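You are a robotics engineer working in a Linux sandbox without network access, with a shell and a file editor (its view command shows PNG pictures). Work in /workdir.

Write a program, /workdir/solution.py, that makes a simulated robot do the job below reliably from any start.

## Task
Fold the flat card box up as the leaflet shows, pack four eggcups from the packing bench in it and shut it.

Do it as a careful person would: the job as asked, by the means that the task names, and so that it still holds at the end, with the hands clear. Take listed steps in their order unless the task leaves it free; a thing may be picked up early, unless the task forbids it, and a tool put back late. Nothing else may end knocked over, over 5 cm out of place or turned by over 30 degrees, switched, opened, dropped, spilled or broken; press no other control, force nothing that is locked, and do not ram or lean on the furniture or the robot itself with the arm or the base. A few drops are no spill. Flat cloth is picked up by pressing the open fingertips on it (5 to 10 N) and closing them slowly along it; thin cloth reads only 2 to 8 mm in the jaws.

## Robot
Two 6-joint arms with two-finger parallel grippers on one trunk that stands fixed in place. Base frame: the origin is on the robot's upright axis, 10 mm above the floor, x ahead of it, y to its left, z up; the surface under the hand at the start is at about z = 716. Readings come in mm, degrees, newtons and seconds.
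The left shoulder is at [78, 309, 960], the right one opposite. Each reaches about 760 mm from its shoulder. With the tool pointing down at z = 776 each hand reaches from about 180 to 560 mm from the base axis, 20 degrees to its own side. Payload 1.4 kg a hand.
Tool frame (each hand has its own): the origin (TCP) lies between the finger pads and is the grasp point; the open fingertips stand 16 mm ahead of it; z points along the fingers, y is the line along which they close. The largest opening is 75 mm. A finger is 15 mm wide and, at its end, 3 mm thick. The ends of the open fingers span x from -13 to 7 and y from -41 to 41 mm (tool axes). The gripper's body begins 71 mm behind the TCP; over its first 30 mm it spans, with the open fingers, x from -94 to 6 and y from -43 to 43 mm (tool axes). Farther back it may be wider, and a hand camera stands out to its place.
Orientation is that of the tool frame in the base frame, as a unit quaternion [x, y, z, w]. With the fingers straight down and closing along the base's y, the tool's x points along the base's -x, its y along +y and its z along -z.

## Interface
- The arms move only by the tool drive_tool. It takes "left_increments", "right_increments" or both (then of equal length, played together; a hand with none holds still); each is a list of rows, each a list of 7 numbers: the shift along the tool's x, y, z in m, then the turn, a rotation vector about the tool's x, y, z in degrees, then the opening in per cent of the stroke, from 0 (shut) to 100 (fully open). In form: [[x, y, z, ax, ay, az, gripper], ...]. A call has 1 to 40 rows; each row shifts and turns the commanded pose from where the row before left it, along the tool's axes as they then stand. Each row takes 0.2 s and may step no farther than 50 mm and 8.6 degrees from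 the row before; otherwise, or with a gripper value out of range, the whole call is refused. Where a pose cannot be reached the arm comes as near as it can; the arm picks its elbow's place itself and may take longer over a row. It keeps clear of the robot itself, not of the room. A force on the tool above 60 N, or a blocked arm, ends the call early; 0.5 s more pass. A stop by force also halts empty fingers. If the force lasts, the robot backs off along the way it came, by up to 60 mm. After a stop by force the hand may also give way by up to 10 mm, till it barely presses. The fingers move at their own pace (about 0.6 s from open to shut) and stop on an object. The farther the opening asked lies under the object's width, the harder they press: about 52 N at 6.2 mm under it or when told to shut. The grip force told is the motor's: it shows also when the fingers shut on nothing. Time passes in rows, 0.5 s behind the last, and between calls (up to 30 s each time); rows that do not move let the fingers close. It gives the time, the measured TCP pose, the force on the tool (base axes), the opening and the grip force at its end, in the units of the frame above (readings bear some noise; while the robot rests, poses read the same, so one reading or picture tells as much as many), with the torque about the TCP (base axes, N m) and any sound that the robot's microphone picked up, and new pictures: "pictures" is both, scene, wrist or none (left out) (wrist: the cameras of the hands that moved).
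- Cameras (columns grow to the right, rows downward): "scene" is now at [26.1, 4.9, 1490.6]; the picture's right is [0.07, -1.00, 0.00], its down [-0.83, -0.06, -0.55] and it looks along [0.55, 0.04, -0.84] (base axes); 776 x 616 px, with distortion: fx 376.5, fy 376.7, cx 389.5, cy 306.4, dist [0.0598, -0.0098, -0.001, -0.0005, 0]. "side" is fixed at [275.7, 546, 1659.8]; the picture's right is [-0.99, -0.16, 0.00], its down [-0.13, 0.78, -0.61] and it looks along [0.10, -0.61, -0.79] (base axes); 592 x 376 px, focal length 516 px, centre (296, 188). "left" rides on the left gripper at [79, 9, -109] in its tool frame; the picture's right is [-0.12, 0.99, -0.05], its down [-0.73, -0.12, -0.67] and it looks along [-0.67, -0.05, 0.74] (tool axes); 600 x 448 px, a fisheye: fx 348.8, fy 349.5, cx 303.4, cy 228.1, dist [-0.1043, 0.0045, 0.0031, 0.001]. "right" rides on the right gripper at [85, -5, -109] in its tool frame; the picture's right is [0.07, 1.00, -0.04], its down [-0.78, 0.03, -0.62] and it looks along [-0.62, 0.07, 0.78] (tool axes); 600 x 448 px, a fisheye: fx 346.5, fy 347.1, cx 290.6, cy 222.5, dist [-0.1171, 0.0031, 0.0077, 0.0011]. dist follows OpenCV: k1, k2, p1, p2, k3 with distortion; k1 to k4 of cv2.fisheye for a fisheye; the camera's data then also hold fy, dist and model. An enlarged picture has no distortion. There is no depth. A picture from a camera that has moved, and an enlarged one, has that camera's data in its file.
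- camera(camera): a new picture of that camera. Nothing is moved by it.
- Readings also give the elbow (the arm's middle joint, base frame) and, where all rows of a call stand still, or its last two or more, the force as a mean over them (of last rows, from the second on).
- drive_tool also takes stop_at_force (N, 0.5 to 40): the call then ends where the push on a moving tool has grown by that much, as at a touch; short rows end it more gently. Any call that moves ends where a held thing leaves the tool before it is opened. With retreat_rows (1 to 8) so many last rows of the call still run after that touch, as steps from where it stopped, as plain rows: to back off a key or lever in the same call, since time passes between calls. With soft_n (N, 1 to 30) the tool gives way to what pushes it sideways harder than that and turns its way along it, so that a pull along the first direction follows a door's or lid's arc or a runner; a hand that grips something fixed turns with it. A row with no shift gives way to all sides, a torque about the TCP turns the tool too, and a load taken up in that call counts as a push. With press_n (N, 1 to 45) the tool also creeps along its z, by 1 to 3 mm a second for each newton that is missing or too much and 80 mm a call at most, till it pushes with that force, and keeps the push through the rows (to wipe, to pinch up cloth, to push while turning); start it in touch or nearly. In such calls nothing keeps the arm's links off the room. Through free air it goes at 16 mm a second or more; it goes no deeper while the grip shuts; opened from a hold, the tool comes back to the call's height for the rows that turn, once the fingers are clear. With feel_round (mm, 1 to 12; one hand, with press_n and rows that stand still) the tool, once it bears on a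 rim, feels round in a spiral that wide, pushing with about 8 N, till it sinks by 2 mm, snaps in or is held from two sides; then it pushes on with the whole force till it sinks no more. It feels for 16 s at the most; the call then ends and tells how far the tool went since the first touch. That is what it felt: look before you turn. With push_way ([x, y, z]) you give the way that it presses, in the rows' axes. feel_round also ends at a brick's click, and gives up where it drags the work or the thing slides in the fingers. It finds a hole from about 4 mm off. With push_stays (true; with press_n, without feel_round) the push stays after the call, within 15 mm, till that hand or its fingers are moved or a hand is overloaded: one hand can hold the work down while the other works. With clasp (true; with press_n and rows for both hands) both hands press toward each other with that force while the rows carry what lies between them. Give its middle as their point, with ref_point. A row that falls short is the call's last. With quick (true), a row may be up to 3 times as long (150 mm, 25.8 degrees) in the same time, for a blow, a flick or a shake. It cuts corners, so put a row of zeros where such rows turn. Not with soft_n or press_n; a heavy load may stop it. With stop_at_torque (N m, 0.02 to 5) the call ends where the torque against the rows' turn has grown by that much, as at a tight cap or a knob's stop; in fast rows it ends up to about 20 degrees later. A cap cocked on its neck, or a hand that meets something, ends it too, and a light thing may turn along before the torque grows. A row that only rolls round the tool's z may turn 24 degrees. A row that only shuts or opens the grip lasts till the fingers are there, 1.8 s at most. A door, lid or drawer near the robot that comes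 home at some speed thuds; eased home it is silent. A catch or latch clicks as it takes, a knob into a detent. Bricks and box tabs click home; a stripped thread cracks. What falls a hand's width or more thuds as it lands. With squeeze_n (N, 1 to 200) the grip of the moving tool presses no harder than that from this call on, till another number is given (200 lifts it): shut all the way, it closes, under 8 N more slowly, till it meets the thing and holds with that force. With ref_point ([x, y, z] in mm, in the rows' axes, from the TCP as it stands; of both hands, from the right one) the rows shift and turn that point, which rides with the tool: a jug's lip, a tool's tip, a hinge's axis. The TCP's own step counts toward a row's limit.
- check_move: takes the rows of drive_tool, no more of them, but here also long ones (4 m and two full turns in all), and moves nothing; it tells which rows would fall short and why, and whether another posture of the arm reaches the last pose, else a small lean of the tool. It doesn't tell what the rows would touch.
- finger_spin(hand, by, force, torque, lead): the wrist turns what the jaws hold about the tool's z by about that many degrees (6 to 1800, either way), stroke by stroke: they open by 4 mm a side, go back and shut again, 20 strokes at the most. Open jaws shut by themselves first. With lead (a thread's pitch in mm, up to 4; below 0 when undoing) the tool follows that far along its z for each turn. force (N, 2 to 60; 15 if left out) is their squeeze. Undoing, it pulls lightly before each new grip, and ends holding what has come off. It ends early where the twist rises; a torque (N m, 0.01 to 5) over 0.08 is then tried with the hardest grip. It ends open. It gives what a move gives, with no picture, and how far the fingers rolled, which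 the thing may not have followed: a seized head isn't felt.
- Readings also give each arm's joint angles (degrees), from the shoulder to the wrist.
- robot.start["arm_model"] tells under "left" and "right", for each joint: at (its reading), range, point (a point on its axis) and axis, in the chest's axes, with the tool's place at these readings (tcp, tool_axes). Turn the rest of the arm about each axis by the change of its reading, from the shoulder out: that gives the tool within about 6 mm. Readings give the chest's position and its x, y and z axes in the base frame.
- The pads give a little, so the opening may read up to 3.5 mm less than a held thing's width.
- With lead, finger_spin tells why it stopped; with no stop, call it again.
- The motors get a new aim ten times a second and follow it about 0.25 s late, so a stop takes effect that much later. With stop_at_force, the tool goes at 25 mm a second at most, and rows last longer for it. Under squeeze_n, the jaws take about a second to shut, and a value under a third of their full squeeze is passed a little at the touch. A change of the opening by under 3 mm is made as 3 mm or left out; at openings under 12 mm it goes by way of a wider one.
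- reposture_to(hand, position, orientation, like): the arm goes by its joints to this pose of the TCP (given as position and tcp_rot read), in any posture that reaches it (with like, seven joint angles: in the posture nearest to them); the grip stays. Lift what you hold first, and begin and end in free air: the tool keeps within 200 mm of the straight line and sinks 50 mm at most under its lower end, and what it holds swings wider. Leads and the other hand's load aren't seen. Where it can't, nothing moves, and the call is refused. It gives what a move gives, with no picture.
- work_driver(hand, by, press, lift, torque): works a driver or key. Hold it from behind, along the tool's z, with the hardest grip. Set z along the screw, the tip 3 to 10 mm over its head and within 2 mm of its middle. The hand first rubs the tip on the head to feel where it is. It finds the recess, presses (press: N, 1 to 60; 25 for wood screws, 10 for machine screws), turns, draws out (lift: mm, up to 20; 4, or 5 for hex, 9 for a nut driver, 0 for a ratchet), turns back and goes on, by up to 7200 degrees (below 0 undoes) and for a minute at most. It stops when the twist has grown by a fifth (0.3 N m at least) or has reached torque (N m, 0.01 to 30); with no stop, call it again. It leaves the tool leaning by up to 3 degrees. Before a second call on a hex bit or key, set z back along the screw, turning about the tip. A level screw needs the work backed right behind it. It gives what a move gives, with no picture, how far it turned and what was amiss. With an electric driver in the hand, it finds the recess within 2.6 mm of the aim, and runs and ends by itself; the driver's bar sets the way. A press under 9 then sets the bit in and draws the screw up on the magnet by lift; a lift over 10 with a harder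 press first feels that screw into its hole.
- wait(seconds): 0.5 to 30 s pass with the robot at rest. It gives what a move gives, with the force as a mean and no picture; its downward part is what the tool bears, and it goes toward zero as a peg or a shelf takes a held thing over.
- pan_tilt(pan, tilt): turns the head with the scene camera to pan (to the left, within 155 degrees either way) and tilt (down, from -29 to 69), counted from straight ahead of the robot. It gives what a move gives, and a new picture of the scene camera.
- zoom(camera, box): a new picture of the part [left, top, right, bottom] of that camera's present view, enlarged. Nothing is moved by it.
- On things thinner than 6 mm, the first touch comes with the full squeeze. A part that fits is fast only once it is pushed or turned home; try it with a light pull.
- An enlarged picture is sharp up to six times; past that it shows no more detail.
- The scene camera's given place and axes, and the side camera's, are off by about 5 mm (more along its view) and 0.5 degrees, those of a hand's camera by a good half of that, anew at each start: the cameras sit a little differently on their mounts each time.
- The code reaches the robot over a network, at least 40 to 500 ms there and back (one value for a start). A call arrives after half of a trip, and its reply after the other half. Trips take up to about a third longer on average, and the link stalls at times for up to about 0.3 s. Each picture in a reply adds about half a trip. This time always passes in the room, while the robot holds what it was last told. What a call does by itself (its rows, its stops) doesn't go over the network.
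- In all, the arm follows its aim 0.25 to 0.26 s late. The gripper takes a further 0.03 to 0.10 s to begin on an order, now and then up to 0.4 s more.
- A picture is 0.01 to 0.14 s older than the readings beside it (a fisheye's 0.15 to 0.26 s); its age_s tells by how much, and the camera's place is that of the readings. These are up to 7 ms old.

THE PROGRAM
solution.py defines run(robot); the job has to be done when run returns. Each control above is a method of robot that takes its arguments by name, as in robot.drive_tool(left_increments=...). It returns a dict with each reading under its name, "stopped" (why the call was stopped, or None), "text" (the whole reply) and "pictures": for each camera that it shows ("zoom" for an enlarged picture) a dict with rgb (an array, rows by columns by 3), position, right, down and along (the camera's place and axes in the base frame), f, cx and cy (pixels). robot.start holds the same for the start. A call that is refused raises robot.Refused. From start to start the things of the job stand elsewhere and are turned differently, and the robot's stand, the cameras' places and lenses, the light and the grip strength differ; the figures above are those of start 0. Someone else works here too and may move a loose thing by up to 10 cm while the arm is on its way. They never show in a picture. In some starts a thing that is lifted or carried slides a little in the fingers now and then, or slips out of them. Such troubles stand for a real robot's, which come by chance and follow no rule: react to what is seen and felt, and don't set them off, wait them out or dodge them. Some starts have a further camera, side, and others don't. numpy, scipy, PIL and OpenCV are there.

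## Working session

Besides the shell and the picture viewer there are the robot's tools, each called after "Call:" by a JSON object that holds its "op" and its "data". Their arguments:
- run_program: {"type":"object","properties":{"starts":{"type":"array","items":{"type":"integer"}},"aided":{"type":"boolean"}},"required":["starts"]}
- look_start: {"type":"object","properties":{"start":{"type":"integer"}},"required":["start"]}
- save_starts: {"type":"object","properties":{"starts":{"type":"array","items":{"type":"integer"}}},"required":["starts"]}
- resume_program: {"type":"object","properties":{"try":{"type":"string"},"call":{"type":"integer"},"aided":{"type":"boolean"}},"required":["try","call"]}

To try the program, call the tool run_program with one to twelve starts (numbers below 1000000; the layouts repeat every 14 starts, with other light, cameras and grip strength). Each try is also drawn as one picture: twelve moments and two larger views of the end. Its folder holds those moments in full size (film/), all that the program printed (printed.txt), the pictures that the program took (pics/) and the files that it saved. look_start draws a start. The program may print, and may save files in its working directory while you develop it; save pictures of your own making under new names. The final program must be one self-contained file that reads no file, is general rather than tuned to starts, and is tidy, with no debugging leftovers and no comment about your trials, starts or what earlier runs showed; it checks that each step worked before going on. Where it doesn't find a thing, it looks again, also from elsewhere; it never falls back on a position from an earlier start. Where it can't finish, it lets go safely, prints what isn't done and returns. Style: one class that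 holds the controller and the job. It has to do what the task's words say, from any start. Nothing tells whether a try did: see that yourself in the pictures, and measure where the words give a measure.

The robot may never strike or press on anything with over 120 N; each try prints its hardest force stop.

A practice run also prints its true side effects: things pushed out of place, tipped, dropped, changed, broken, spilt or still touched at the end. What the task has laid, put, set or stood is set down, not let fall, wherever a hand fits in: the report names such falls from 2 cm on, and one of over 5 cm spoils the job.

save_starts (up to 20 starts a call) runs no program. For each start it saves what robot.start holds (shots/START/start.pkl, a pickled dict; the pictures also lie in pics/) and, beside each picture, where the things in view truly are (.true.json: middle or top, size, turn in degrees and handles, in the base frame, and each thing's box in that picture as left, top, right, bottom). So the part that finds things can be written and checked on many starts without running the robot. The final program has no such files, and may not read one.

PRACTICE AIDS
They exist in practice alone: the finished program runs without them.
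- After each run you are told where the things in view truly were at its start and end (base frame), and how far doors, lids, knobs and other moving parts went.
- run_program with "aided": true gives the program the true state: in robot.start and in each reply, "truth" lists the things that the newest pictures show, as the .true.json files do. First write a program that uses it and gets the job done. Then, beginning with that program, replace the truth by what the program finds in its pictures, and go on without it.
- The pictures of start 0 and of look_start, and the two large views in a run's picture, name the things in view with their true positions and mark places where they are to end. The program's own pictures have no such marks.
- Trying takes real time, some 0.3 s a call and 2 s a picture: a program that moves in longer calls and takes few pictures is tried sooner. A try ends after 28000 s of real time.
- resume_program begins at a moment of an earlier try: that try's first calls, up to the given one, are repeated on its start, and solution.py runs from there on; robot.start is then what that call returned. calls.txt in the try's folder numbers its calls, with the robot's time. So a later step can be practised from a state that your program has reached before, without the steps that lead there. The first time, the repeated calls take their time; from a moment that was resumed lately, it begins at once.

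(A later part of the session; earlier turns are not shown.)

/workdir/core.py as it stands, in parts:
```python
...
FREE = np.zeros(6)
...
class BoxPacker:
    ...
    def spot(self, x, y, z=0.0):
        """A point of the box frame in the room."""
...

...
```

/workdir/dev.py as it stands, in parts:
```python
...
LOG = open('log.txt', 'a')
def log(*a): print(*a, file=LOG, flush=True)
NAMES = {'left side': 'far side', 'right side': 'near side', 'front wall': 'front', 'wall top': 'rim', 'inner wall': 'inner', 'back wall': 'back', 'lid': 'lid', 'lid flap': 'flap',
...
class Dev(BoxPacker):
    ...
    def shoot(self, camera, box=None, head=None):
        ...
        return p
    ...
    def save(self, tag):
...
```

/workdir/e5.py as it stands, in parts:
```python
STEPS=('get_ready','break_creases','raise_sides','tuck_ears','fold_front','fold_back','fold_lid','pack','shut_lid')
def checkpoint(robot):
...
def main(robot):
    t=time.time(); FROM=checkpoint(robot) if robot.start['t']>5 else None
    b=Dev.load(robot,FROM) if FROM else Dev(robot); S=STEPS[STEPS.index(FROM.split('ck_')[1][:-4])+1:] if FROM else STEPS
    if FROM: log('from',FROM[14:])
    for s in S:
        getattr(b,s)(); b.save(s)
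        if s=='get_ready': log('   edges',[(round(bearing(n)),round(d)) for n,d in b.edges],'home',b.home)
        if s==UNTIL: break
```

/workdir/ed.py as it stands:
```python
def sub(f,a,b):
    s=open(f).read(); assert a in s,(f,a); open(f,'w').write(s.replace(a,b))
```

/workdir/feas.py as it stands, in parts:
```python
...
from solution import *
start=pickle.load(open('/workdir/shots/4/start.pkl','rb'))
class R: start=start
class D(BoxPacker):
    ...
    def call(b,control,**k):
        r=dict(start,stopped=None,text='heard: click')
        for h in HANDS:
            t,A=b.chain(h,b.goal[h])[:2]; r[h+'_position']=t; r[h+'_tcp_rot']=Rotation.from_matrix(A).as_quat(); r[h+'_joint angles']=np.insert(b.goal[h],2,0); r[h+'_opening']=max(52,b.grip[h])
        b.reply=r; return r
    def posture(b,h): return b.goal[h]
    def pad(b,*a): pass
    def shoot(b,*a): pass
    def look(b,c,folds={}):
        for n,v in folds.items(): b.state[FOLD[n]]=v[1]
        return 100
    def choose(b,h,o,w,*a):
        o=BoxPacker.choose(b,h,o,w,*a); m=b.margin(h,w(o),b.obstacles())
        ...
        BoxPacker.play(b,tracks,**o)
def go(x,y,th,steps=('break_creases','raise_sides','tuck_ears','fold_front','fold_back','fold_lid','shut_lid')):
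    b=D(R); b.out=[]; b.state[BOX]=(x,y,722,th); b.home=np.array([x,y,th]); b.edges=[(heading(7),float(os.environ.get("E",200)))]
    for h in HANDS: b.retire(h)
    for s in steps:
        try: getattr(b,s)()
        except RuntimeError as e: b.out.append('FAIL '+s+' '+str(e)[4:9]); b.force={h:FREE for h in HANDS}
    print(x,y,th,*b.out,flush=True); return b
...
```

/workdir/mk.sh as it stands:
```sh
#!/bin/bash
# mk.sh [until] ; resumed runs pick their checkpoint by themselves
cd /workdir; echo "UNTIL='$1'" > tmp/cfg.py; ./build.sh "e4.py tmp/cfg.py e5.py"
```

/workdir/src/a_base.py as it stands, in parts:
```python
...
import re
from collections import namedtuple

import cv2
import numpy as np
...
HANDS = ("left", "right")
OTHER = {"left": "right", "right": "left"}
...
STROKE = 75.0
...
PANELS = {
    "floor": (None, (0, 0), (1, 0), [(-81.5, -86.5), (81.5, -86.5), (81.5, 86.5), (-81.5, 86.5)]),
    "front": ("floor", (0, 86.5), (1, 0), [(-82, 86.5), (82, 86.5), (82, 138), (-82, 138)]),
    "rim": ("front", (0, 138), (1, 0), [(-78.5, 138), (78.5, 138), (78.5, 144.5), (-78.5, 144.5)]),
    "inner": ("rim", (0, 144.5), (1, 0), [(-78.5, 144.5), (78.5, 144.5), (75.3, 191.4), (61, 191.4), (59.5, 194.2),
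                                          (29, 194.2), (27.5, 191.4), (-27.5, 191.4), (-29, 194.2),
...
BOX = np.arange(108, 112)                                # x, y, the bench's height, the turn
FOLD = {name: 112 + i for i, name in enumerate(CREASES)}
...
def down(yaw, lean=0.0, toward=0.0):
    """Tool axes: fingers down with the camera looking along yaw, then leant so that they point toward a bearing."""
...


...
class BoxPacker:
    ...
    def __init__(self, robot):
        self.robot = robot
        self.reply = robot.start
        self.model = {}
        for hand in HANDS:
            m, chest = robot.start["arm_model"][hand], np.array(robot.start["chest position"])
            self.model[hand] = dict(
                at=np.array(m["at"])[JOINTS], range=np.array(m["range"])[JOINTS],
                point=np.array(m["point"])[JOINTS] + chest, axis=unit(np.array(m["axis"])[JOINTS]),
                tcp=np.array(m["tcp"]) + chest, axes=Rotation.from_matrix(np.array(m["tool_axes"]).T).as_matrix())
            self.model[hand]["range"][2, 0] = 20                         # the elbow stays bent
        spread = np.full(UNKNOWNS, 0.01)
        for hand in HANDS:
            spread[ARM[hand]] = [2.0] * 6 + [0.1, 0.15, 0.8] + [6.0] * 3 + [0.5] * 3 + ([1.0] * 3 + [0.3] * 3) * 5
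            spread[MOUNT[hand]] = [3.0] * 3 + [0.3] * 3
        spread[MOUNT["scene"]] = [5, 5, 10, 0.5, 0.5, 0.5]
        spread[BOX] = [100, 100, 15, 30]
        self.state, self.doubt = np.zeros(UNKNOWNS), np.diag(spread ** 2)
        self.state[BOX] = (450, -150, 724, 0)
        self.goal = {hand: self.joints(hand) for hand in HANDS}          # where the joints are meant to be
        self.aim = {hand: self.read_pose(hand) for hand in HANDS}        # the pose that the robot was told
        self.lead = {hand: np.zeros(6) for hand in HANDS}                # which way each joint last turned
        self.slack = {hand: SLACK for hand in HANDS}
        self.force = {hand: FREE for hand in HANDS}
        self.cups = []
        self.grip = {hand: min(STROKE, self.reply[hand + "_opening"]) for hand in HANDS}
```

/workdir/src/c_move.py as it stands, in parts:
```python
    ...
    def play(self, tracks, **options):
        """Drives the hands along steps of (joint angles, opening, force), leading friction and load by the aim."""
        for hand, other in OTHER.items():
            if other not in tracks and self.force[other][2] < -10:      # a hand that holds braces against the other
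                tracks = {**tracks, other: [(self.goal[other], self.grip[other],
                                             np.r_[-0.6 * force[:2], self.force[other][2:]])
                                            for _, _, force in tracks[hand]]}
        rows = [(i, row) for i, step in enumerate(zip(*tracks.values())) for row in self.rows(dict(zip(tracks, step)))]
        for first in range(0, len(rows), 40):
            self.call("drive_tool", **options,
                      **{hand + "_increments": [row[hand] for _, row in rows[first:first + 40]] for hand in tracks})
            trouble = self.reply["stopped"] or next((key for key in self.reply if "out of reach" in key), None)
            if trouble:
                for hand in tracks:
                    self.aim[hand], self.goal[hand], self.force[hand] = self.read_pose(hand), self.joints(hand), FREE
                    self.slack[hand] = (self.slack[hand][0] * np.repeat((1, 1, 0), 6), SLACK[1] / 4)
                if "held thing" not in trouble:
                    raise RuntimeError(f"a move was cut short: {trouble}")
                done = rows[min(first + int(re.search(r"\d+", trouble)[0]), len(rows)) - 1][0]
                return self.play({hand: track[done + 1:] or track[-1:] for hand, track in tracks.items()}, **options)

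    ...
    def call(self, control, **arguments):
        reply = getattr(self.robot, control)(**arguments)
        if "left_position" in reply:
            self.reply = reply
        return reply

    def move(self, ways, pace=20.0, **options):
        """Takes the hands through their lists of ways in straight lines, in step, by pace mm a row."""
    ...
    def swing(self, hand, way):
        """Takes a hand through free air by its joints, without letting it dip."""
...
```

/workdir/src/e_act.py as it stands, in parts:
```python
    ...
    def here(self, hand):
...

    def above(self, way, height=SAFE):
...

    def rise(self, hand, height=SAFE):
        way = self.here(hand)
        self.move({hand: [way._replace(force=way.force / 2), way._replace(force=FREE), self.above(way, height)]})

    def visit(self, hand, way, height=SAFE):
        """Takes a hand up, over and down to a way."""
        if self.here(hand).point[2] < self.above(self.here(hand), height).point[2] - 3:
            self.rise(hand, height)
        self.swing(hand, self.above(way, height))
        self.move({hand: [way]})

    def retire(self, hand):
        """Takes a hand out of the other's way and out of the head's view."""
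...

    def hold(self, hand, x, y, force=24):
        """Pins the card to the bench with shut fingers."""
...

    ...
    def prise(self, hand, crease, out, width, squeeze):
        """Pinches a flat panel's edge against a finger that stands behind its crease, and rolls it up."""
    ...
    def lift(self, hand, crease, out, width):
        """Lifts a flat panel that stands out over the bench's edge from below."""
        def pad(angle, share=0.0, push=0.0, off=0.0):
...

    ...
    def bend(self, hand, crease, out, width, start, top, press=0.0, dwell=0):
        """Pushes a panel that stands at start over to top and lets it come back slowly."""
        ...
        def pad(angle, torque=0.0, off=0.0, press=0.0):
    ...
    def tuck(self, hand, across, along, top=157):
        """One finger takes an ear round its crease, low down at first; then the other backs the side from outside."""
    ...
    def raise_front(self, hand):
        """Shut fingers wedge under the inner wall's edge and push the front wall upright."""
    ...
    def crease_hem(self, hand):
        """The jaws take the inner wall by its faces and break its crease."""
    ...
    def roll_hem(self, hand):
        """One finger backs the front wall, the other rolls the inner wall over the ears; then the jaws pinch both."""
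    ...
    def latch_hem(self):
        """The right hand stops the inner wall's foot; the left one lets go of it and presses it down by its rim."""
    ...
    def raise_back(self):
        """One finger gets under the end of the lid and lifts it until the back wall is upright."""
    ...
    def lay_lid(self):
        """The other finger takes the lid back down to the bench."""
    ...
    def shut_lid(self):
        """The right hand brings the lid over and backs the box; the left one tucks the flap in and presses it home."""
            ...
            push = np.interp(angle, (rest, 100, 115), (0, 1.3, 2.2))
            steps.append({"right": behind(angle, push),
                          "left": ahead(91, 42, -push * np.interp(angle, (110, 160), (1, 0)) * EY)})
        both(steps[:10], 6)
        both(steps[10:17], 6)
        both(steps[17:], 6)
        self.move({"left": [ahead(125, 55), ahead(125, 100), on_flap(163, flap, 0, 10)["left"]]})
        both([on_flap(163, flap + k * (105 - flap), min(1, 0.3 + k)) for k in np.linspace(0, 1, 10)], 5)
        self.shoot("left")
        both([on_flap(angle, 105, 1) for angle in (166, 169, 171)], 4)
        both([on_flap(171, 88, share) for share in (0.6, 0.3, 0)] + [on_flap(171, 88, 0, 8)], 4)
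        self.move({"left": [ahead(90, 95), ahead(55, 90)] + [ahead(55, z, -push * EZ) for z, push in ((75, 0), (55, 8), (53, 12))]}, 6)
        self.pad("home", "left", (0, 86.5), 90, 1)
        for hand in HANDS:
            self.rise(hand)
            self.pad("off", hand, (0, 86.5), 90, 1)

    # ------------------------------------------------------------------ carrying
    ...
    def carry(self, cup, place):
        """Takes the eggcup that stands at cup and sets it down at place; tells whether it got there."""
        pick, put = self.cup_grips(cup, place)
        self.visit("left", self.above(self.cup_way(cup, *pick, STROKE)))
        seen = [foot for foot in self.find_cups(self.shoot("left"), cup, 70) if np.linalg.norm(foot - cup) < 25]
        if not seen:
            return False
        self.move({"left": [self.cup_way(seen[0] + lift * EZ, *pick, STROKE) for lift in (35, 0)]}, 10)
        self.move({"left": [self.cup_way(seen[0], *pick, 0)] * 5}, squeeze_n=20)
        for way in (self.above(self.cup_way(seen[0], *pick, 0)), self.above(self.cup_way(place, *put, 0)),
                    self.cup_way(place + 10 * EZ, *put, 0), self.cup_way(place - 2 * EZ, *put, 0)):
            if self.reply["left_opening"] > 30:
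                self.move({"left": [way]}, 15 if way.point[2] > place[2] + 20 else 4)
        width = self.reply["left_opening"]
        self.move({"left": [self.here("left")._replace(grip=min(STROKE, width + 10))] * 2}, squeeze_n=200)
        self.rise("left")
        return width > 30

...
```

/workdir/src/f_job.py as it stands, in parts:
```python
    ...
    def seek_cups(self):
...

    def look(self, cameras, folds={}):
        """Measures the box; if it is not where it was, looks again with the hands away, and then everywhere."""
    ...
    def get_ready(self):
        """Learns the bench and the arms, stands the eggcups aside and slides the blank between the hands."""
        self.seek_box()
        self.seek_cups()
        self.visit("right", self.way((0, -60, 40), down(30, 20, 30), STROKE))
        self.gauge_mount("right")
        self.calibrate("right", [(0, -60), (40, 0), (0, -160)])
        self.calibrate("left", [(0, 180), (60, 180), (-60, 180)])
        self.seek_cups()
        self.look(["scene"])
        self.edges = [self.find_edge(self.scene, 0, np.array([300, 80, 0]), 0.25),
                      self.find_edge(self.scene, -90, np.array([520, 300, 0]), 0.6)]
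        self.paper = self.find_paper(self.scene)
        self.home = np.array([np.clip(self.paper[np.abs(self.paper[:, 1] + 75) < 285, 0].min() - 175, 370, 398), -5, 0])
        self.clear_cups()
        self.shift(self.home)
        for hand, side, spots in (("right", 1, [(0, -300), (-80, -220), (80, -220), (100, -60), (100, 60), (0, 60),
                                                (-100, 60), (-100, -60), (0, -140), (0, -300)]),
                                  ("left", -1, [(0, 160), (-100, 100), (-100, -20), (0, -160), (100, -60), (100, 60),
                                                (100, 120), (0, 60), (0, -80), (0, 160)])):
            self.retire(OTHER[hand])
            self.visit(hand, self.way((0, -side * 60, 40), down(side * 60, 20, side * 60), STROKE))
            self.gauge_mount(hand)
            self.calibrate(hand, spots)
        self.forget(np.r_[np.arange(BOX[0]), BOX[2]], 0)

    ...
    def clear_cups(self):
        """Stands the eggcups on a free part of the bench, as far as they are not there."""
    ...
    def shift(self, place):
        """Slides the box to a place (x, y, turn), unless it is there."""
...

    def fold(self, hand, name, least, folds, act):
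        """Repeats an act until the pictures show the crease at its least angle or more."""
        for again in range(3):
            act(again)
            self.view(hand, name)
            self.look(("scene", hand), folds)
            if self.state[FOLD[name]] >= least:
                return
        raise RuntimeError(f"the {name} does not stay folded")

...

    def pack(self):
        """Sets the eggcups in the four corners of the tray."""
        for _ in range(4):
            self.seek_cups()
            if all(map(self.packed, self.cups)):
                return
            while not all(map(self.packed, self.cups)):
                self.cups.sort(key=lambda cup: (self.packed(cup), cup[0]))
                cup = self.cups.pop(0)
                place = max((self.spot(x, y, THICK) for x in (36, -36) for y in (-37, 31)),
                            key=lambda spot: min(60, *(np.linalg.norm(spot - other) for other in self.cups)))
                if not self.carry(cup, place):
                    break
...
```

```bash
cd /workdir && cat > tmp/ed1.py <<'E'
from ed import sub
s=open('src/f_job.py').read()
a=s.index('    def fold(self'); b=s.index('    def pack(')
s=s[:a]+'''    def let_go(self):
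        """Sets down what is held and lifts the hands clear, the one that holds the box down last."""
        for hand in sorted(HANDS, key=lambda hand: hand == self.pinned[0]):
            way, opening = self.here(hand), self.reply[hand + "_opening"]
            if self.laden and hand == "left":
                way = way._replace(point=np.r_[way.point[:2], self.state[BOX[2]] + 18])
            self.move({hand: [way._replace(force=share * way.force) for share in (0.7, 0.4, 0)]}, 6)
            self.move({hand: [self.here(hand)._replace(grip=min(STROKE, opening + 15))] * 3}, squeeze_n=200)
            self.rise(hand, 110)
        self.laden = False

    def fold(self, hand, name, least, folds, act, pin=None):
        """Repeats an act, with the other hand holding at pin, until the pictures show a crease's least angle."""
        for again in range(5):
            if self.state[FOLD[name]] >= least * (1 - 0.025 * max(0, again - 1)):
                return
            if again == 4:
                raise RuntimeError(f"the {name} does not stay folded")
            try:
                if pin:
                    self.pin(OTHER[hand], *pin)
                act(again)
                if name != "back":
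                    self.view(hand, name)
            except RuntimeError as trouble:
                print(f"While folding the {name}: {trouble}")
                self.let_go()
            self.look(("scene", hand), folds)

    def view(self, hand, name):
        """Takes a hand's camera to where it sees a crease from above."""
        side, (x, y) = -1 if hand == "left" else 1, PANELS[name][1]
        self.rise(hand, 110)
        self.swing(hand, self.way((x / 2 - 20, min(y, 90) - side * 40, 120), down(side * 45, 10, side * 45), STROKE))

    def pin(self, hand, x, y):
        """Has one hand hold the box down, unless it does so; first makes sure that no eggcup is in the way."""
        if self.pinned != (hand, x, y) or self.force[hand][2] > -20:
            self.let_go()
            self.seek_cups()
            self.look(["scene"])
            self.clear_cups()
            self.retire(OTHER[hand])
            self.hold(hand, x, y)
            self.pinned = hand, x, y
            self.look(["scene"])

    def inset(self, x, y):
        """How far a point of the box frame lies within the bench's near edge."""
        normal, offset = self.edges[0]
        return self.spot(x, y) @ normal - offset

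    def break_creases(self):
        """lift the blank's edges off the bench"""
        for name, y, out, width in (("inner", 138, 90, 53.4), ("far side", -70, 0, 50.2), ("far wing", -230, 0, 41.6),
                                    ("flap", -299, -90, 40), ("near side", -30, 180, 50.2), ("near wing", -230, 180, 41.6)):
            hand = "left" if y > 0 else "right"
            crease = (PANELS[name][1][0] or np.clip(55 - self.inset(0, y), 0, 40), y)

            def act(again):
                if abs(self.state[BOX[0]] - self.home[0]) > 12:
                    self.shift(self.home)
                if self.inset(*crease) < 17:
                    self.pin("left", 10, 30)
                    self.lift(hand, crease, out, width)
                else:
                    self.retire(OTHER[hand])
                    self.prise(hand, crease, out, width, (17 if y > 0 else 21) + 4 * again)

            self.fold(hand, name, 9, {name: (0, 20, 40)}, act)

    def raise_sides(self):
        """raise the sides"""
        self.shift(self.home)
        for side, out in (("far", 0), ("near", 180)):
            name = side + " side"
            self.fold("right", name, 84, {name: (0, 90, 110), side + " front ear": (-50, -20, 10),
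                                          side + " back ear": (-50, -20, 10)},
                      lambda again: self.bend("right", PANELS[name][1], out, 50.2, self.state[FOLD[name]],
                                              150 + 4 * again, 11 + 3 * again, 10), (10, 30))

    def tuck_ears(self):
        """tuck the ears in"""
        for hand, end, along, pin in (("right", "back", -1, (10, 30)), ("left", "front", 1, (-8, -18))):
            for side, across in (("far", 1), ("near", -1)):
                name = f"{side} {end} ear"
                self.fold(hand, name, 72, {side + " side": (60, 87, 100), name: (-40, 85, 105)},
                          lambda again: self.tuck(hand, across, along), pin)

    def fold_front(self):
        """raise the front wall and roll the inner wall into its slots"""
        pin = (-8, -18)
        self.fold("left", "front", 35, {"front": (0, 47, 65), "inner": (0, 22, 45)},
                  lambda again: self.raise_front("left"), pin)
        self.fold("left", "inner", 35, {"front": (15, 47, 65), "inner": (10, 48, 70)},
                  lambda again: self.crease_hem("left"), pin)
        self.pin("right", *pin)
        self.clicks = 0
        self.roll_hem("left")
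        self.latch_hem()
        if not self.clicks:
            raise RuntimeError("the tabs have not clicked into their slots")
        self.state[[FOLD[name] for name in ("front", "rim", "inner", "far side", "near side", "far front ear", "near front ear")]] = 90

    def lift_lid(self):
        """raise the back wall"""
        self.fold("right", "back", 20, {"back": (0, 33, 60)}, lambda again: self.raise_back(), (0, 5))

    def fold_back(self):
        """fold the back wall"""
        if self.inset(0, 0) < 80:
            self.home[:2] = min(435, self.edges[0][1] + 100), -15
            self.shift(self.home)
        self.lift_lid()
        self.pin("left", 0, 5)
        self.lay_lid()
        self.view("right", "lid")
        self.look(("scene", "right"), {"back": (0, 5, 40)})
        if self.state[FOLD["back"]] > 19:
            raise RuntimeError("the lid does not lie down")
        self.state[FOLD["back"]] = 0

    def fold_lid(self):
        """fold the lid's wings and flap"""
        pin = (0, -175)
        for name, out in (("far wing", 0), ("near wing", 180)):
            self.fold("right", name, 91, {name: (0, 95, 110)},
                      lambda again: self.bend("right", PANELS[name][1], out, 41.6, self.state[FOLD[name]], 165, 6, 0.5 + again), pin)
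        self.fold("right", "flap", 45, {"flap": (0, 58, 80)},
                  lambda again: self.bend("right", PANELS["flap"][1], -90, 40, self.state[FOLD["flap"]], 105), pin)

'''+s[b:]+'''
    def shut(self):
        """shut the lid"""
        folds = {"back": (20, 88, 95), "lid": (-10, 92, 100), "flap": (30, 85, 110)}
        try:
            self.shut_lid()
        finally:
            self.let_go()
            for hand in HANDS:
                self.retire(hand)
            self.look(["scene"], folds)
        if self.state[FOLD["back"]] + self.state[FOLD["lid"]] < 174:
            raise RuntimeError("the lid does not stay shut")

    def attempt(self, step):
        """Does a step of the job, starting it afresh after a trouble; tells whether it is done."""
        for _ in range(3):
            try:
                step()
                return True
            except (RuntimeError, self.robot.Refused) as trouble:
                print(f"While trying to {step.__doc__}: {trouble}")
                with suppress(RuntimeError, self.robot.Refused):
                    self.let_go()
        return False
'''
s=s.replace('''"""Sets the eggcups in the four corners of the tray."""''','''"""set the four eggcups in the box"""''')
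s=s.replace('''"""Learns the bench and the arms, stands the eggcups aside and slides the blank between the hands."""''','''"""stand the eggcups aside, slide the blank between the hands and gauge the arms"""''')
open('src/f_job.py','w').write(s)
sub('src/a_base.py','from collections import namedtuple\n','from collections import namedtuple\nfrom contextlib import suppress\n')
sub('src/a_base.py','        self.cups = []\n','''        self.cups, self.laden, self.clicks, self.pinned = [], False, 0, (None, 0, 0)
''')
sub('src/c_move.py','''        if "left_position" in reply:''','''        self.clicks += "".join(re.findall(r"heard.*", reply["text"])).count("click")
        if "left_position" in reply:''')
sub('src/c_move.py','''                for hand in tracks:
                    self.aim''','''                for hand in HANDS:
                    self.aim''') if False else None
sub('src/e_act.py','''squeeze_n=20)
        for way''','''squeeze_n=20)
        self.laden = True
        for way''')
sub('src/e_act.py','''        width = self.reply["left_opening"]
''','''        width, self.laden = self.reply["left_opening"], False
''')
sub('src/e_act.py','''        self.shoot("left")
''','')
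sub('src/e_act.py','''        for hand in HANDS:
            self.rise(hand)
            self.pad("off", hand, (0, 86.5), 90, 1)
''','')
sub('e5.py','getattr(b,s)(); b.save(s)','''if not b.attempt(getattr(b,s)): log('GAVE UP',s); return
        b.save(s)''')
sub('dev.py',"def log(*a): print(*a, file=LOG, flush=True)","import builtins\ndef log(*a): builtins.print(*a, file=LOG, flush=True)\ndef print(*a): log('PRINT', *a, '@', [f.name for f in traceback.extract_tb(__import__('sys').exc_info()[2])][1:])")
sub('feas.py',"    def shoot(b,*a): pass\n","    def shoot(b,*a): pass\n    def seek_cups(b):\n        for h in HANDS: b.retire(h)\n    def clear_cups(b): pass\n")
sub('feas.py',"'fold_lid','shut_lid'","'fold_lid','lift_lid','shut'")
sub('e5.py',"'fold_lid','pack','shut_lid'","'fold_lid','lift_lid','pack','shut'")
E
PYTHONPATH=. python3 tmp/ed1.py && ./mk.sh && (E=319 python3 feas.py 398,-5,0 & E=360 python3 feas.py 398,-5,0;  python3 feas.py 370,-5,0; wait); ./lg.sh 058_start1 | grep carry
```

```text
41 carry [599. -25.] [598. 300.] True
48 carry [486. 212.] [598. 222.] False
62 carry [435. 258.] [598. 216.] True
73 carry [373. 43.] [640. 360.] TrueTraceback (most recent call last):
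  File "/workdir/feas.py", line 48, in <module>
    for a in sys.argv[1:]: b=go(*map(float,a.split(',')))
                             ~~^^^^^^^^^^^^^^^^^^^^^^^^^^
  File "/workdir/feas.py", line 46, in go
    print(x,y,th,*b.out,flush=True); return b
    ~~~~~^^^^^^^^^^^^^^^^^^^^^^^^^^
TypeError: print() got an unexpected keyword argument 'flush'
Traceback (most recent call last):
  File "/workdir/feas.py", line 48, in <module>
    for a in sys.argv[1:]: b=go(*map(float,a.split(',')))
                             ~~^^^^^^^^^^^^^^^^^^^^^^^^^^
  File "/workdir/feas.py", line 46, in go
    print(x,y,th,*b.out,flush=True); return b
    ~~~~~^^^^^^^^^^^^^^^^^^^^^^^^^^
TypeError: print() got an unexpected keyword argument 'flush'
Traceback (most recent call last):
  File "/workdir/feas.py", line 48, in <module>
    for a in sys.argv[1:]: b=go(*map(float,a.split(',')))
                             ~~^^^^^^^^^^^^^^^^^^^^^^^^^^
  File "/workdir/feas.py", line 46, in go
    print(x,y,th,*b.out,flush=True); return b
    ~~~~~^^^^^^^^^^^^^^^^^^^^^^^^^^
TypeError: print() got an unexpected keyword argument 'flush'
```

```bash
cd /workdir && cat > tmp/ed1.py <<'E'
from ed import sub
s=open('src/f_job.py').read()
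a=s.index('    def let_go(self'); b=s.index('    def fold(self')
s=s[:a]+'''    def let_go(self):
        """Sets down what is held and lifts the hands clear, the one that presses harder last."""
        for hand in sorted(HANDS, key=lambda hand: -self.force[hand][2]):
            way, opening = self.here(hand), self.reply[hand + "_opening"]
            if self.laden and hand == "left":
                self.move({hand: [way._replace(point=np.r_[way.point[:2], self.state[BOX[2]] + 18])]}, 6)
                self.laden = False
            if opening > way.grip + 1:
                self.move({hand: [self.here(hand)._replace(force=share * way.force) for share in (0.7, 0.4, 0)]})
                self.move({hand: [self.here(hand)._replace(grip=min(STROKE, opening + 15))] * 3}, squeeze_n=200)
            self.rise(hand)

'''+s[b:]
open('src/f_job.py','w').write(s)
sub('src/e_act.py','''        self.move({hand: [way._replace(force=way.force / 2), way._replace(force=FREE), self.above(way, height)]})
''','''        if way.force.any() or way.point[2] < self.above(way, height).point[2] - 3:
            self.move({hand: [way._replace(force=way.force / 2), way._replace(force=FREE), self.above(way, height)]})
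''')
sub('src/e_act.py','''        if self.here(hand).point[2] < self.above(self.here(hand), height).point[2] - 3:
            self.rise(hand, height)
''','''        self.rise(hand, height)
''')
sub('feas.py','start=pickle','from builtins import print\nstart=pickle')
sub('feas.py',"max(52,b.grip[h])","b.grip[h]")
E
PYTHONPATH=. python3 tmp/ed1.py && ./mk.sh && (E=319 python3 feas.py 398,-5,0 & E=360 python3 feas.py 398,-5,0;  python3 feas.py 370,-5,0; wait); cat tmp/dry/log.txt
```

```text
398.0 -5.0 0.0 prise:D17 FAIL fold_front tabs 
398.0 -5.0 0.0 prise:D17 FAIL fold_front tabs 
370.0 -5.0 0.0 prise:D18 prise:D20 prise:D19 FAIL fold_front tabs 
```

```bash
cd /workdir && sed -i 's/b.reply=r; return r/b.reply=r; b.clicks+=1; return r/' feas.py && python3 feas.py 398,-5,0
```

```text
398.0 -5.0 0.0 prise:D17 prise:D20 prise:D19
```

Call:
{"op": "run_program", "data": {"starts": [1,4,5,6,13], "aided": true}}

```text
start 1: the program ran to its end; ended at 763 s after 413 calls; force stops 0; side effects: none; picture: runs/064_start1/film.png
truly, at the start (base frame, mm): flat card box middle [502.0, -292.0, 727.0], turned 178.0 degrees; eggcup middle [479.0, 212.0, 742.0], turned 57.0 degrees; flat card box inside top [502.0, -293.0, 729.0], turned 178.0 degrees; eggcup middle [606.0, 88.0, 742.0], turned -120.0 degrees; eggcup middle [367.0, 42.0, 742.0], turned 15.0 degrees; eggcup middle [595.0, -27.0, 742.0], turned 171.0 degrees; flat card box right front ear middle [399.0, -175.0, 727.0], turned to -0.0 degrees (shut 90.0, open 0.0); flat card box right side middle [395.0, -288.0, 727.0], turned to -0.0 degrees (shut 90.0, open 0.0); flat card box front wall middle [506.0, -179.0, 727.0], turned to -0.0 degrees (shut 90.0, open 0.0); flat card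 box wall top middle [507.0, -151.0, 727.0], turned to -0.0 degrees (shut 90.0, open 0.0); flat card box inner wall middle [508.0, -122.0, 727.0], turned to -0.0 degrees (shut 90.0, open 0.0); flat card box right back ear middle [391.0, -399.0, 727.0], turned to 0.0 degrees (shut 90.0, open 0.0); paperweight middle [333.0, 810.0, 772.0], turned 12.0 degrees; flat card box back wall middle [498.0, -404.0, 727.0], turned to -0.0 degrees (shut 90.0, open 0.0); folded green t-shirt middle [283.0, 816.0, 755.0]; flat card box left front ear middle [613.0, -183.0, 727.0], turned to -0.0 degrees (shut 90.0, open 0.0)
truly, at the end (base frame, mm): flat card box middle [391.0, -9.0, 727.0], turned -171.0 degrees; eggcup middle [585.0, 355.0, 742.0], turned -158.0 degrees; flat card box inside top [391.0, -11.0, 729.0], turned -171.0 degrees; eggcup middle [596.0, 278.0, 742.0], turned 73.0 degrees; eggcup middle [597.0, 199.0, 742.0], turned 46.0 degrees; eggcup middle [606.0, 88.0, 742.0], turned -120.0 degrees; folded green t-shirt middle [283.0, 816.0, 755.0]; paperweight middle [333.0, 810.0, 772.0], turned 12.0 degrees; folded green t-shirt middle [291.0, 812.0, 735.0]; flat card box lid flap middle [443.0, -326.0, 732.0], turned to 12.4 degrees (shut 90.0, open 0.0); flat card box right lid wing middle [332.0, -244.0, 733.0], turned to 13.5 degrees (shut 90.0, open 0.0)
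truly, parts that move: flat card box right front ear turns from 90 (shut) to 0 (open) degrees: -0 at the start, -0 to 0.1 on the way, 0.1 at the end; flat card box right side turns from 90 (shut) to 0 (open) degrees: -0 at the start, -0 to 41 on the way, 17.2 at the end; flat card box front wall turns from 90 (shut) to 0 (open) degrees: -0 at the start, -0.1 to 0.2 on the way, 0.1 at the end; flat card box wall top turns from 90 (shut) to 0 (open) degrees: -0 at the start, -0 to 5.4 on the way, 0.3 at the end; flat card box inner wall turns from 90 (shut) to 0 (open) degrees: -0 at the start, -0 to 34.1 on the way, 11.7 at the end; flat card box right back ear turns from 90 (shut) to 0 (open) degrees: 0 at the start, 0 to 0.1 on the way, 0 at the end; flat card box back wall turns from 90 (shut) to 0 (open) degrees: -0 at the start, -0 to 18.6 on the way, 1.4 at the end; flat card box left front ear turns from 90 (shut) to 0 (open) degrees: -0 at the start, -0 to -0 on the way, 0 at the end

start 4: the program ran to its end; ended at 1285 s after 550 calls; force stops 0; side effects: none; picture: runs/064_start4/film.png
truly, at the start (base frame, mm): flat card box middle [351.0, -161.0, 718.0], turned 171.0 degrees; eggcup middle [532.0, 34.0, 735.0], turned -174.0 degrees; flat card box inside top [351.0, -163.0, 720.0], turned 171.0 degrees; eggcup middle [316.0, 134.0, 735.0], turned 69.0 degrees; eggcup middle [448.0, 103.0, 735.0], turned 138.0 degrees; eggcup middle [262.0, 31.0, 735.0], turned -32.0 degrees; flat card box right side middle [245.0, -144.0, 718.0], turned to -0.0 degrees (shut 90.0, open 0.0); flat card box inner wall middle [377.0, 7.0, 718.0], turned to -0.0 degrees (shut 90.0, open 0.0); flat card box wall top middle [373.0, -22.0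, 718.0], turned to -0.0 degrees (shut 90.0, open 0.0); flat card box right back ear middle [228.0, -255.0, 718.0], turned to 0.0 degrees (shut 90.0, open 0.0); flat card box back wall middle [334.0, -272.0, 718.0], turned to -0.0 degrees (shut 90.0, open 0.0); flat card box right front ear middle [263.0, -33.0, 718.0], turned to -0.0 degrees (shut 90.0, open 0.0); flat card box front wall middle [369.0, -50.0, 718.0], turned to -0.0 degrees (shut 90.0, open 0.0); flat card box left side middle [457.0, -178.0, 718.0], turned to -0.0 degrees (shut 90.0, open 0.0); flat card box left back ear middle [440.0, -288.0, 718.0], turned to 0.0 degrees (shut 90.0, open 0.0); flat card box left front ear middle [474.0, -66.0, 718.0], turned to -0.0 degrees (shut 90.0, open 0.0)
truly, at the end (base frame, mm): flat card box middle [423.0, -21.0, 718.0], turned -165.0 degrees; eggcup middle [401.0, 364.0, 735.0], turned -129.0 degrees; flat card box inside top [423.0, -23.0, 720.0], turned -165.0 degrees; eggcup middle [321.0, 367.0, 735.0], turned -177.0 degrees; eggcup middle [592.0, 303.0, 735.0], turned 99.0 degrees; eggcup middle [593.0, 227.0, 735.0], turned 12.0 degrees; flat card box right back ear middle [355.0, -148.0, 745.0], turned to -42.9 degrees (shut 90.0, open 0.0); flat card box left side middle [504.0, 1.0, 744.0], turned to 83.9 degrees (shut 90.0, open 0.0); flat card box right side middle [346.0, -42.0, 744.0], turned to 95.1 degrees (shut 90.0, open 0.0); flat card box front wall middle [393.0, 87.0, 718.0], turned to 0.1 degrees (shut 90.0, open 0.0); flat card box right lid wing middle [388.0, -261.0, 723.0], turned to 13.6 degrees (shut 90.0, open 0.0); flat card box left front ear middle [481.0, 110.0, 743.0], turned to -13.4 degrees (shut 90.0, open 0.0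); flat card box right front ear middle [300.0, 54.0, 745.0], turned to -43.0 degrees (shut 90.0, open 0.0); flat card box wall top middle [386.0, 115.0, 718.0], turned to -0.3 degrees (shut 90.0, open 0.0); flat card box left back ear middle [499.0, -89.0, 746.0], turned to 85.6 degrees (shut 90.0, open 0.0); flat card box inner wall middle [379.0, 141.0, 727.0], turned to 21.5 degrees (shut 90.0, open 0.0)
truly, parts that move: flat card box right side turns from 90 (shut) to 0 (open) degrees: -0 at the start, -0 to 160.1 on the way, 95.1 at the end; flat card box inner wall turns from 90 (shut) to 0 (open) degrees: -0 at the start, -0.1 to 48.2 on the way, 21.5 at the end; flat card box wall top turns from 90 (shut) to 0 (open) degrees: -0 at the start, -0.4 to 5.6 on the way, -0.3 at the end; flat card box right back ear turns from 90 (shut) to 0 (open) degrees: 0 at the start, -76 to 0.1 on the way, -42.9 at the end; flat card box back wall turns from 90 (shut) to 0 (open) degrees: -0 at the start, -0 to 0.2 on the way, 0 at the end; flat card box right front ear turns from 90 (shut) to 0 (open) degrees: -0 at the start, -76 to -0 on the way, -43 at the end; flat card box front wall turns from 90 (shut) to 0 (open) degrees: -0 at the start, -0.1 to 0.2 on the way, 0.1 at the end; flat card box left side turns from 90 (shut) to 0 (open) degrees: -0 at the start, -0 to 146.9 on the way, 83.9 at the end

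start 5: the program ran to its end; ended at 626 s after 316 calls; force stops 0; side effects: none; picture: runs/064_start5/film.png
truly, at the start (base frame, mm): flat card box middle [358.0, -174.0, 717.0], turned -148.0 degrees; eggcup middle [311.0, 59.0, 733.0], turned -15.0 degrees; flat card box inside top [359.0, -175.0, 718.0], turned -148.0 degrees; eggcup middle [422.0, 51.0, 733.0], turned 126.0 degrees; eggcup middle [281.0, 148.0, 733.0], turned 67.0 degrees; eggcup middle [370.0, 160.0, 733.0], turned -125.0 degrees; flat card box front wall middle [299.0, -78.0, 717.0], turned to -0.0 degrees (shut 90.0, open 0.0); flat card box wall top middle [284.0, -53.0, 717.0], turned to -0.0 degrees (shut 90.0, open 0.0); flat card box inner wall middle [269.0, -29.0, 717.0], turned to -0.0 degrees (shut 90.0, open 0.0); flat card box left front ear middle [390.0, -22.0, 717.0], turned to -0.0 degrees (shut 90.0, open 0.0); flat card box right front ear middle [208.0, -134.0, 717.0], turned to -0.0 degrees (shut 90.0, open 0.0); flat card box left side middle [449.0, -117.0, 717.0], turned to -0.0 degrees (shut 90.0, open 0.0); flat card box right side middle [267.0, -230.0, 717.0], turned to 0.0 degrees (shut 90.0, open 0.0); flat card box back wall middle [417.0, -269.0, 717.0], turned to -0.0 degrees (shut 90.0, open 0.0); flat card box left back ear middle [508.0, -212.0, 717.0], turned to 0.0 degrees (shut 90.0, open 0.0); flat card box right back ear middle [326.0, -325.0, 717.0], turned to 0.0 degrees (shut 90.0, open 0.0)
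truly, at the end (base frame, mm): flat card box middle [374.0, -39.0, 717.0], turned -157.0 degrees; eggcup middle [422.0, 358.0, 733.0], turned 171.0 degrees; flat card box inside top [375.0, -40.0, 718.0], turned -157.0 degrees; eggcup middle [580.0, 274.0, 733.0], turned -95.0 degrees; eggcup middle [500.0, 357.0, 733.0], turned 44.0 degrees; eggcup middle [573.0, 353.0, 733.0], turned 50.0 degrees; paperweight middle [193.0, 787.0, 761.0], turned 21.0 degrees; folded green t-shirt middle [143.0, 785.0, 745.0]; folded green t-shirt middle [151.0, 783.0, 725.0]; saucer middle [427.0, 740.0, 728.0], turned 53.0 degrees; flat card box right lid wing middle [374.0, -281.0, 717.0], turned to 0.0 degrees (shut 90.0, open 0.0)
truly, parts that move: flat card box front wall turns from 90 (shut) to 0 (open) degrees: -0 at the start, -0 to 0.1 on the way, 0 at the end; flat card box wall top turns from 90 (shut) to 0 (open) degrees: -0 at the start, -0 to -0 on the way, -0 at the end; flat card box inner wall turns from 90 (shut) to 0 (open) degrees: -0 at the start, -0 to -0 on the way, 0 at the end; flat card box left front ear turns from 90 (shut) to 0 (open) degrees: -0 at the start, -0 to -0 on the way, 0 at the end; flat card box right front ear turns from 90 (shut) to 0 (open) degrees: -0 at the start, -0 to 0.1 on the way, 0 at the end; flat card box left side turns from 90 (shut) to 0 (open) degrees: -0 at the start, -0 to -0 on the way, 0 at the end; flat card box right side turns from 90 (shut) to 0 (open) degrees: 0 at the start, 0 to 0 on the way, 0 at the end; flat card box back wall turns from 90 (shut) to 0 (open) degrees: -0 at the start, -0 to -0 on the way, -0 at the end

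start 6: the program ran to its end; ended at 343 s after 174 calls; force stops 0; side effects: none; picture: runs/064_start6/film.png
truly, at the start (base frame, mm): flat card box middle [439.0, -276.0, 720.0], turned -158.0 degrees; eggcup middle [508.0, -35.0, 735.0], turned 118.0 degrees; flat card box inside top [439.0, -278.0, 722.0], turned -158.0 degrees; eggcup middle [390.0, 91.0, 735.0], turned 72.0 degrees; eggcup middle [507.0, 83.0, 735.0], turned -160.0 degrees; eggcup middle [368.0, -44.0, 735.0], turned -20.0 degrees; flat card box inner wall middle [374.0, -119.0, 720.0], turned to -0.0 degrees (shut 90.0, open 0.0); flat card box right front ear middle [297.0, -213.0, 720.0], turned to -0.0 degrees (shut 90.0, open 0.0); flat card box wall top middle [385.0, -146.0, 720.0], turned to -0.0 degrees (shut 90.0, open 0.0); flat card box right side middle [339.0, -317.0, 720.0], turned to -0.0 degrees (shut 90.0, open 0.0); flat card box front wall middle [396.0, -172.0, 720.0], turned to -0.0 degrees (shut 90.0, open 0.0); flat card box left front ear middle [495.0, -131.0, 720.0], turned to -0.0 degrees (shut 90.0, open 0.0); flat card box right back ear middle [382.0, -420.0, 720.0], turned to 0.0 degrees (shut 90.0, open 0.0); flat card box back wall middle [481.0, -380.0, 720.0], turned to -0.0 degrees (shut 90.0, open 0.0); flat card box left side middle [538.0, -235.0, 720.0], turned to -0.0 degrees (shut 90.0, open 0.0); flat card box right lid wing middle [434.0, -519.0, 720.0], turned to 0.0 degrees (shut 90.0, open 0.0)
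truly, at the end (base frame, mm): flat card box middle [388.0, -18.0, 720.0], turned -154.0 degrees; eggcup middle [601.0, 250.0, 735.0], turned 178.0 degrees; flat card box inside top [389.0, -19.0, 722.0], turned -154.0 degrees; eggcup middle [595.0, 172.0, 735.0], turned -145.0 degrees; eggcup middle [591.0, 94.0, 735.0], turned 87.0 degrees; eggcup middle [664.0, 219.0, 735.0], turned 25.0 degrees; flat card box inner wall middle [313.0, 134.0, 720.0], turned to 0.0 degrees (shut 90.0, open 0.0); flat card box wall top middle [325.0, 109.0, 720.0], turned to 0.0 degrees (shut 90.0, open 0.0); flat card box front wall middle [338.0, 83.0, 720.0], turned to 0.0 degrees (shut 90.0, open 0.0); flat card box left front ear middle [434.0, 131.0, 720.0], turned to 0.1 degrees (shut 90.0, open 0.0); flat card box right front ear middle [242.0, 36.0, 720.0], turned to 0.1 degrees (shut 90.0, open 0.0); flat card box left side middle [484.0, 30.0, 720.0], turned to 0.0 degrees (shut 90.0, open 0.0); flat card box right side middle [292.0, -65.0, 720.0], turned to 0.1 degrees (shut 90.0, open 0.0); flat card box back wall middle [438.0, -118.0, 720.0], turned to 0.0 degrees (shut 90.0, open 0.0); flat card box left back ear middle [533.0, -70.0, 720.0], turned to 0.0 degrees (shut 90.0, open 0.0); flat card box right back ear middle [342.0, -165.0, 720.0], turned to 0.0 degrees (shut 90.0, open 0.0)
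truly, parts that move: flat card box inner wall turns from 90 (shut) to 0 (open) degrees: -0 at the start, -0 to -0 on the way, 0 at the end; flat card box right front ear turns from 90 (shut) to 0 (open) degrees: -0 at the start, -0 to 0.1 on the way, 0.1 at the end; flat card box wall top turns from 90 (shut) to 0 (open) degrees: -0 at the start, -0 to -0 on the way, 0 at the end; flat card box right side turns from 90 (shut) to 0 (open) degrees: -0 at the start, -0 to 0.1 on the way, 0.1 at the end; flat card box front wall turns from 90 (shut) to 0 (open) degrees: -0 at the start, -0 to 0.1 on the way, 0 at the end; flat card box left front ear turns from 90 (shut) to 0 (open) degrees: -0 at the start, -0 to 0.1 on the way, 0.1 at the end; flat card box right back ear turns from 90 (shut) to 0 (open) degrees: 0 at the start, 0 to 0.1 on the way, 0 at the end; flat card box back wall turns from 90 (shut) to 0 (open) degrees: -0 at the start, -0.1 to 0.1 on the way, 0 at the end

start 13: the program ran to its end; ended at 547 s after 254 calls; force stops 0; side effects: cup box hangs over the edge; picture: runs/064_start13/film.png
truly, at the start (base frame, mm): flat card box middle [487.0, -184.0, 732.0], turned -170.0 degrees; eggcup middle [511.0, 118.0, 747.0], turned 149.0 degrees; flat card box inside top [487.0, -185.0, 733.0], turned -170.0 degrees; eggcup middle [407.0, 168.0, 747.0], turned 98.0 degrees; eggcup middle [422.0, 57.0, 747.0], turned 38.0 degrees; eggcup middle [669.0, 100.0, 747.0], turned -159.0 degrees; flat card box right front ear middle [362.0, -92.0, 732.0], turned to -0.0 degrees (shut 90.0, open 0.0); flat card box right side middle [381.0, -203.0, 732.0], turned to 0.0 degrees (shut 90.0, open 0.0); flat card box front wall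 middle [467.0, -73.0, 732.0], turned to -0.0 degrees (shut 90.0, open 0.0); flat card box wall top middle [462.0, -45.0, 732.0], turned to -0.0 degrees (shut 90.0, open 0.0); flat card box inner wall middle [457.0, -17.0, 732.0], turned to -0.0 degrees (shut 90.0, open 0.0); flat card box right back ear middle [401.0, -313.0, 732.0], turned to 0.0 degrees (shut 90.0, open 0.0); flat card box left front ear middle [572.0, -54.0, 732.0], turned to -0.0 degrees (shut 90.0, open 0.0); flat card box back wall middle [507.0, -294.0, 732.0], turned to -0.0 degrees (shut 90.0, open 0.0); flat card box left side middle [592.0, -165.0, 732.0], turned to -0.0 degrees (shut 90.0, open 0.0); flat card box right lid wing middle [431.0, -420.0, 732.0], turned to 0.0 degrees (shut 90.0, open 0.0)
truly, at the end (base frame, mm): flat card box middle [403.0, -20.0, 732.0], turned -172.0 degrees; eggcup middle [607.0, 297.0, 747.0], turned 163.0 degrees; flat card box inside top [403.0, -22.0, 733.0], turned -172.0 degrees; eggcup middle [604.0, 218.0, 747.0], turned 52.0 degrees; eggcup middle [673.0, 339.0, 747.0], turned 113.0 degrees; eggcup middle [669.0, 100.0, 747.0], turned -159.0 degrees; paperweight middle [418.0, 745.0, 776.0], turned -36.0 degrees; folded green t-shirt middle [389.0, 785.0, 760.0]; folded green t-shirt middle [391.0, 776.0, 740.0]; flat card box lid flap middle [449.0, -339.0, 732.0], turned to 0.0 degrees (shut 90.0, open 0.0); flat card box right lid wing middle [339.0, -255.0, 732.0], turned to 0.0 degrees (shut 90.0, open 0.0)
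truly, parts that move: flat card box right front ear turns from 90 (shut) to 0 (open) degrees: -0 at the start, -0 to -0 on the way, 0 at the end; flat card box right side turns from 90 (shut) to 0 (open) degrees: 0 at the start, 0 to 0.1 on the way, 0.1 at the end; flat card box front wall turns from 90 (shut) to 0 (open) degrees: -0 at the start, -0 to 0.1 on the way, 0 at the end; flat card box wall top turns from 90 (shut) to 0 (open) degrees: -0 at the start, -0 to -0 on the way, -0 at the end; flat card box inner wall turns from 90 (shut) to 0 (open) degrees: -0 at the start, -0 to -0 on the way, -0 at the end; flat card box right back ear turns from 90 (shut) to 0 (open) degrees: 0 at the start, 0 to 0.1 on the way, 0.1 at the end; flat card box left front ear turns from 90 (shut) to 0 (open) degrees: -0 at the start, -0 to 0.1 on the way, 0.1 at the end; flat card box back wall turns from 90 (shut) to 0 (open) degrees: -0 at the start, -0 to -0 on the way, 0 at the end
```

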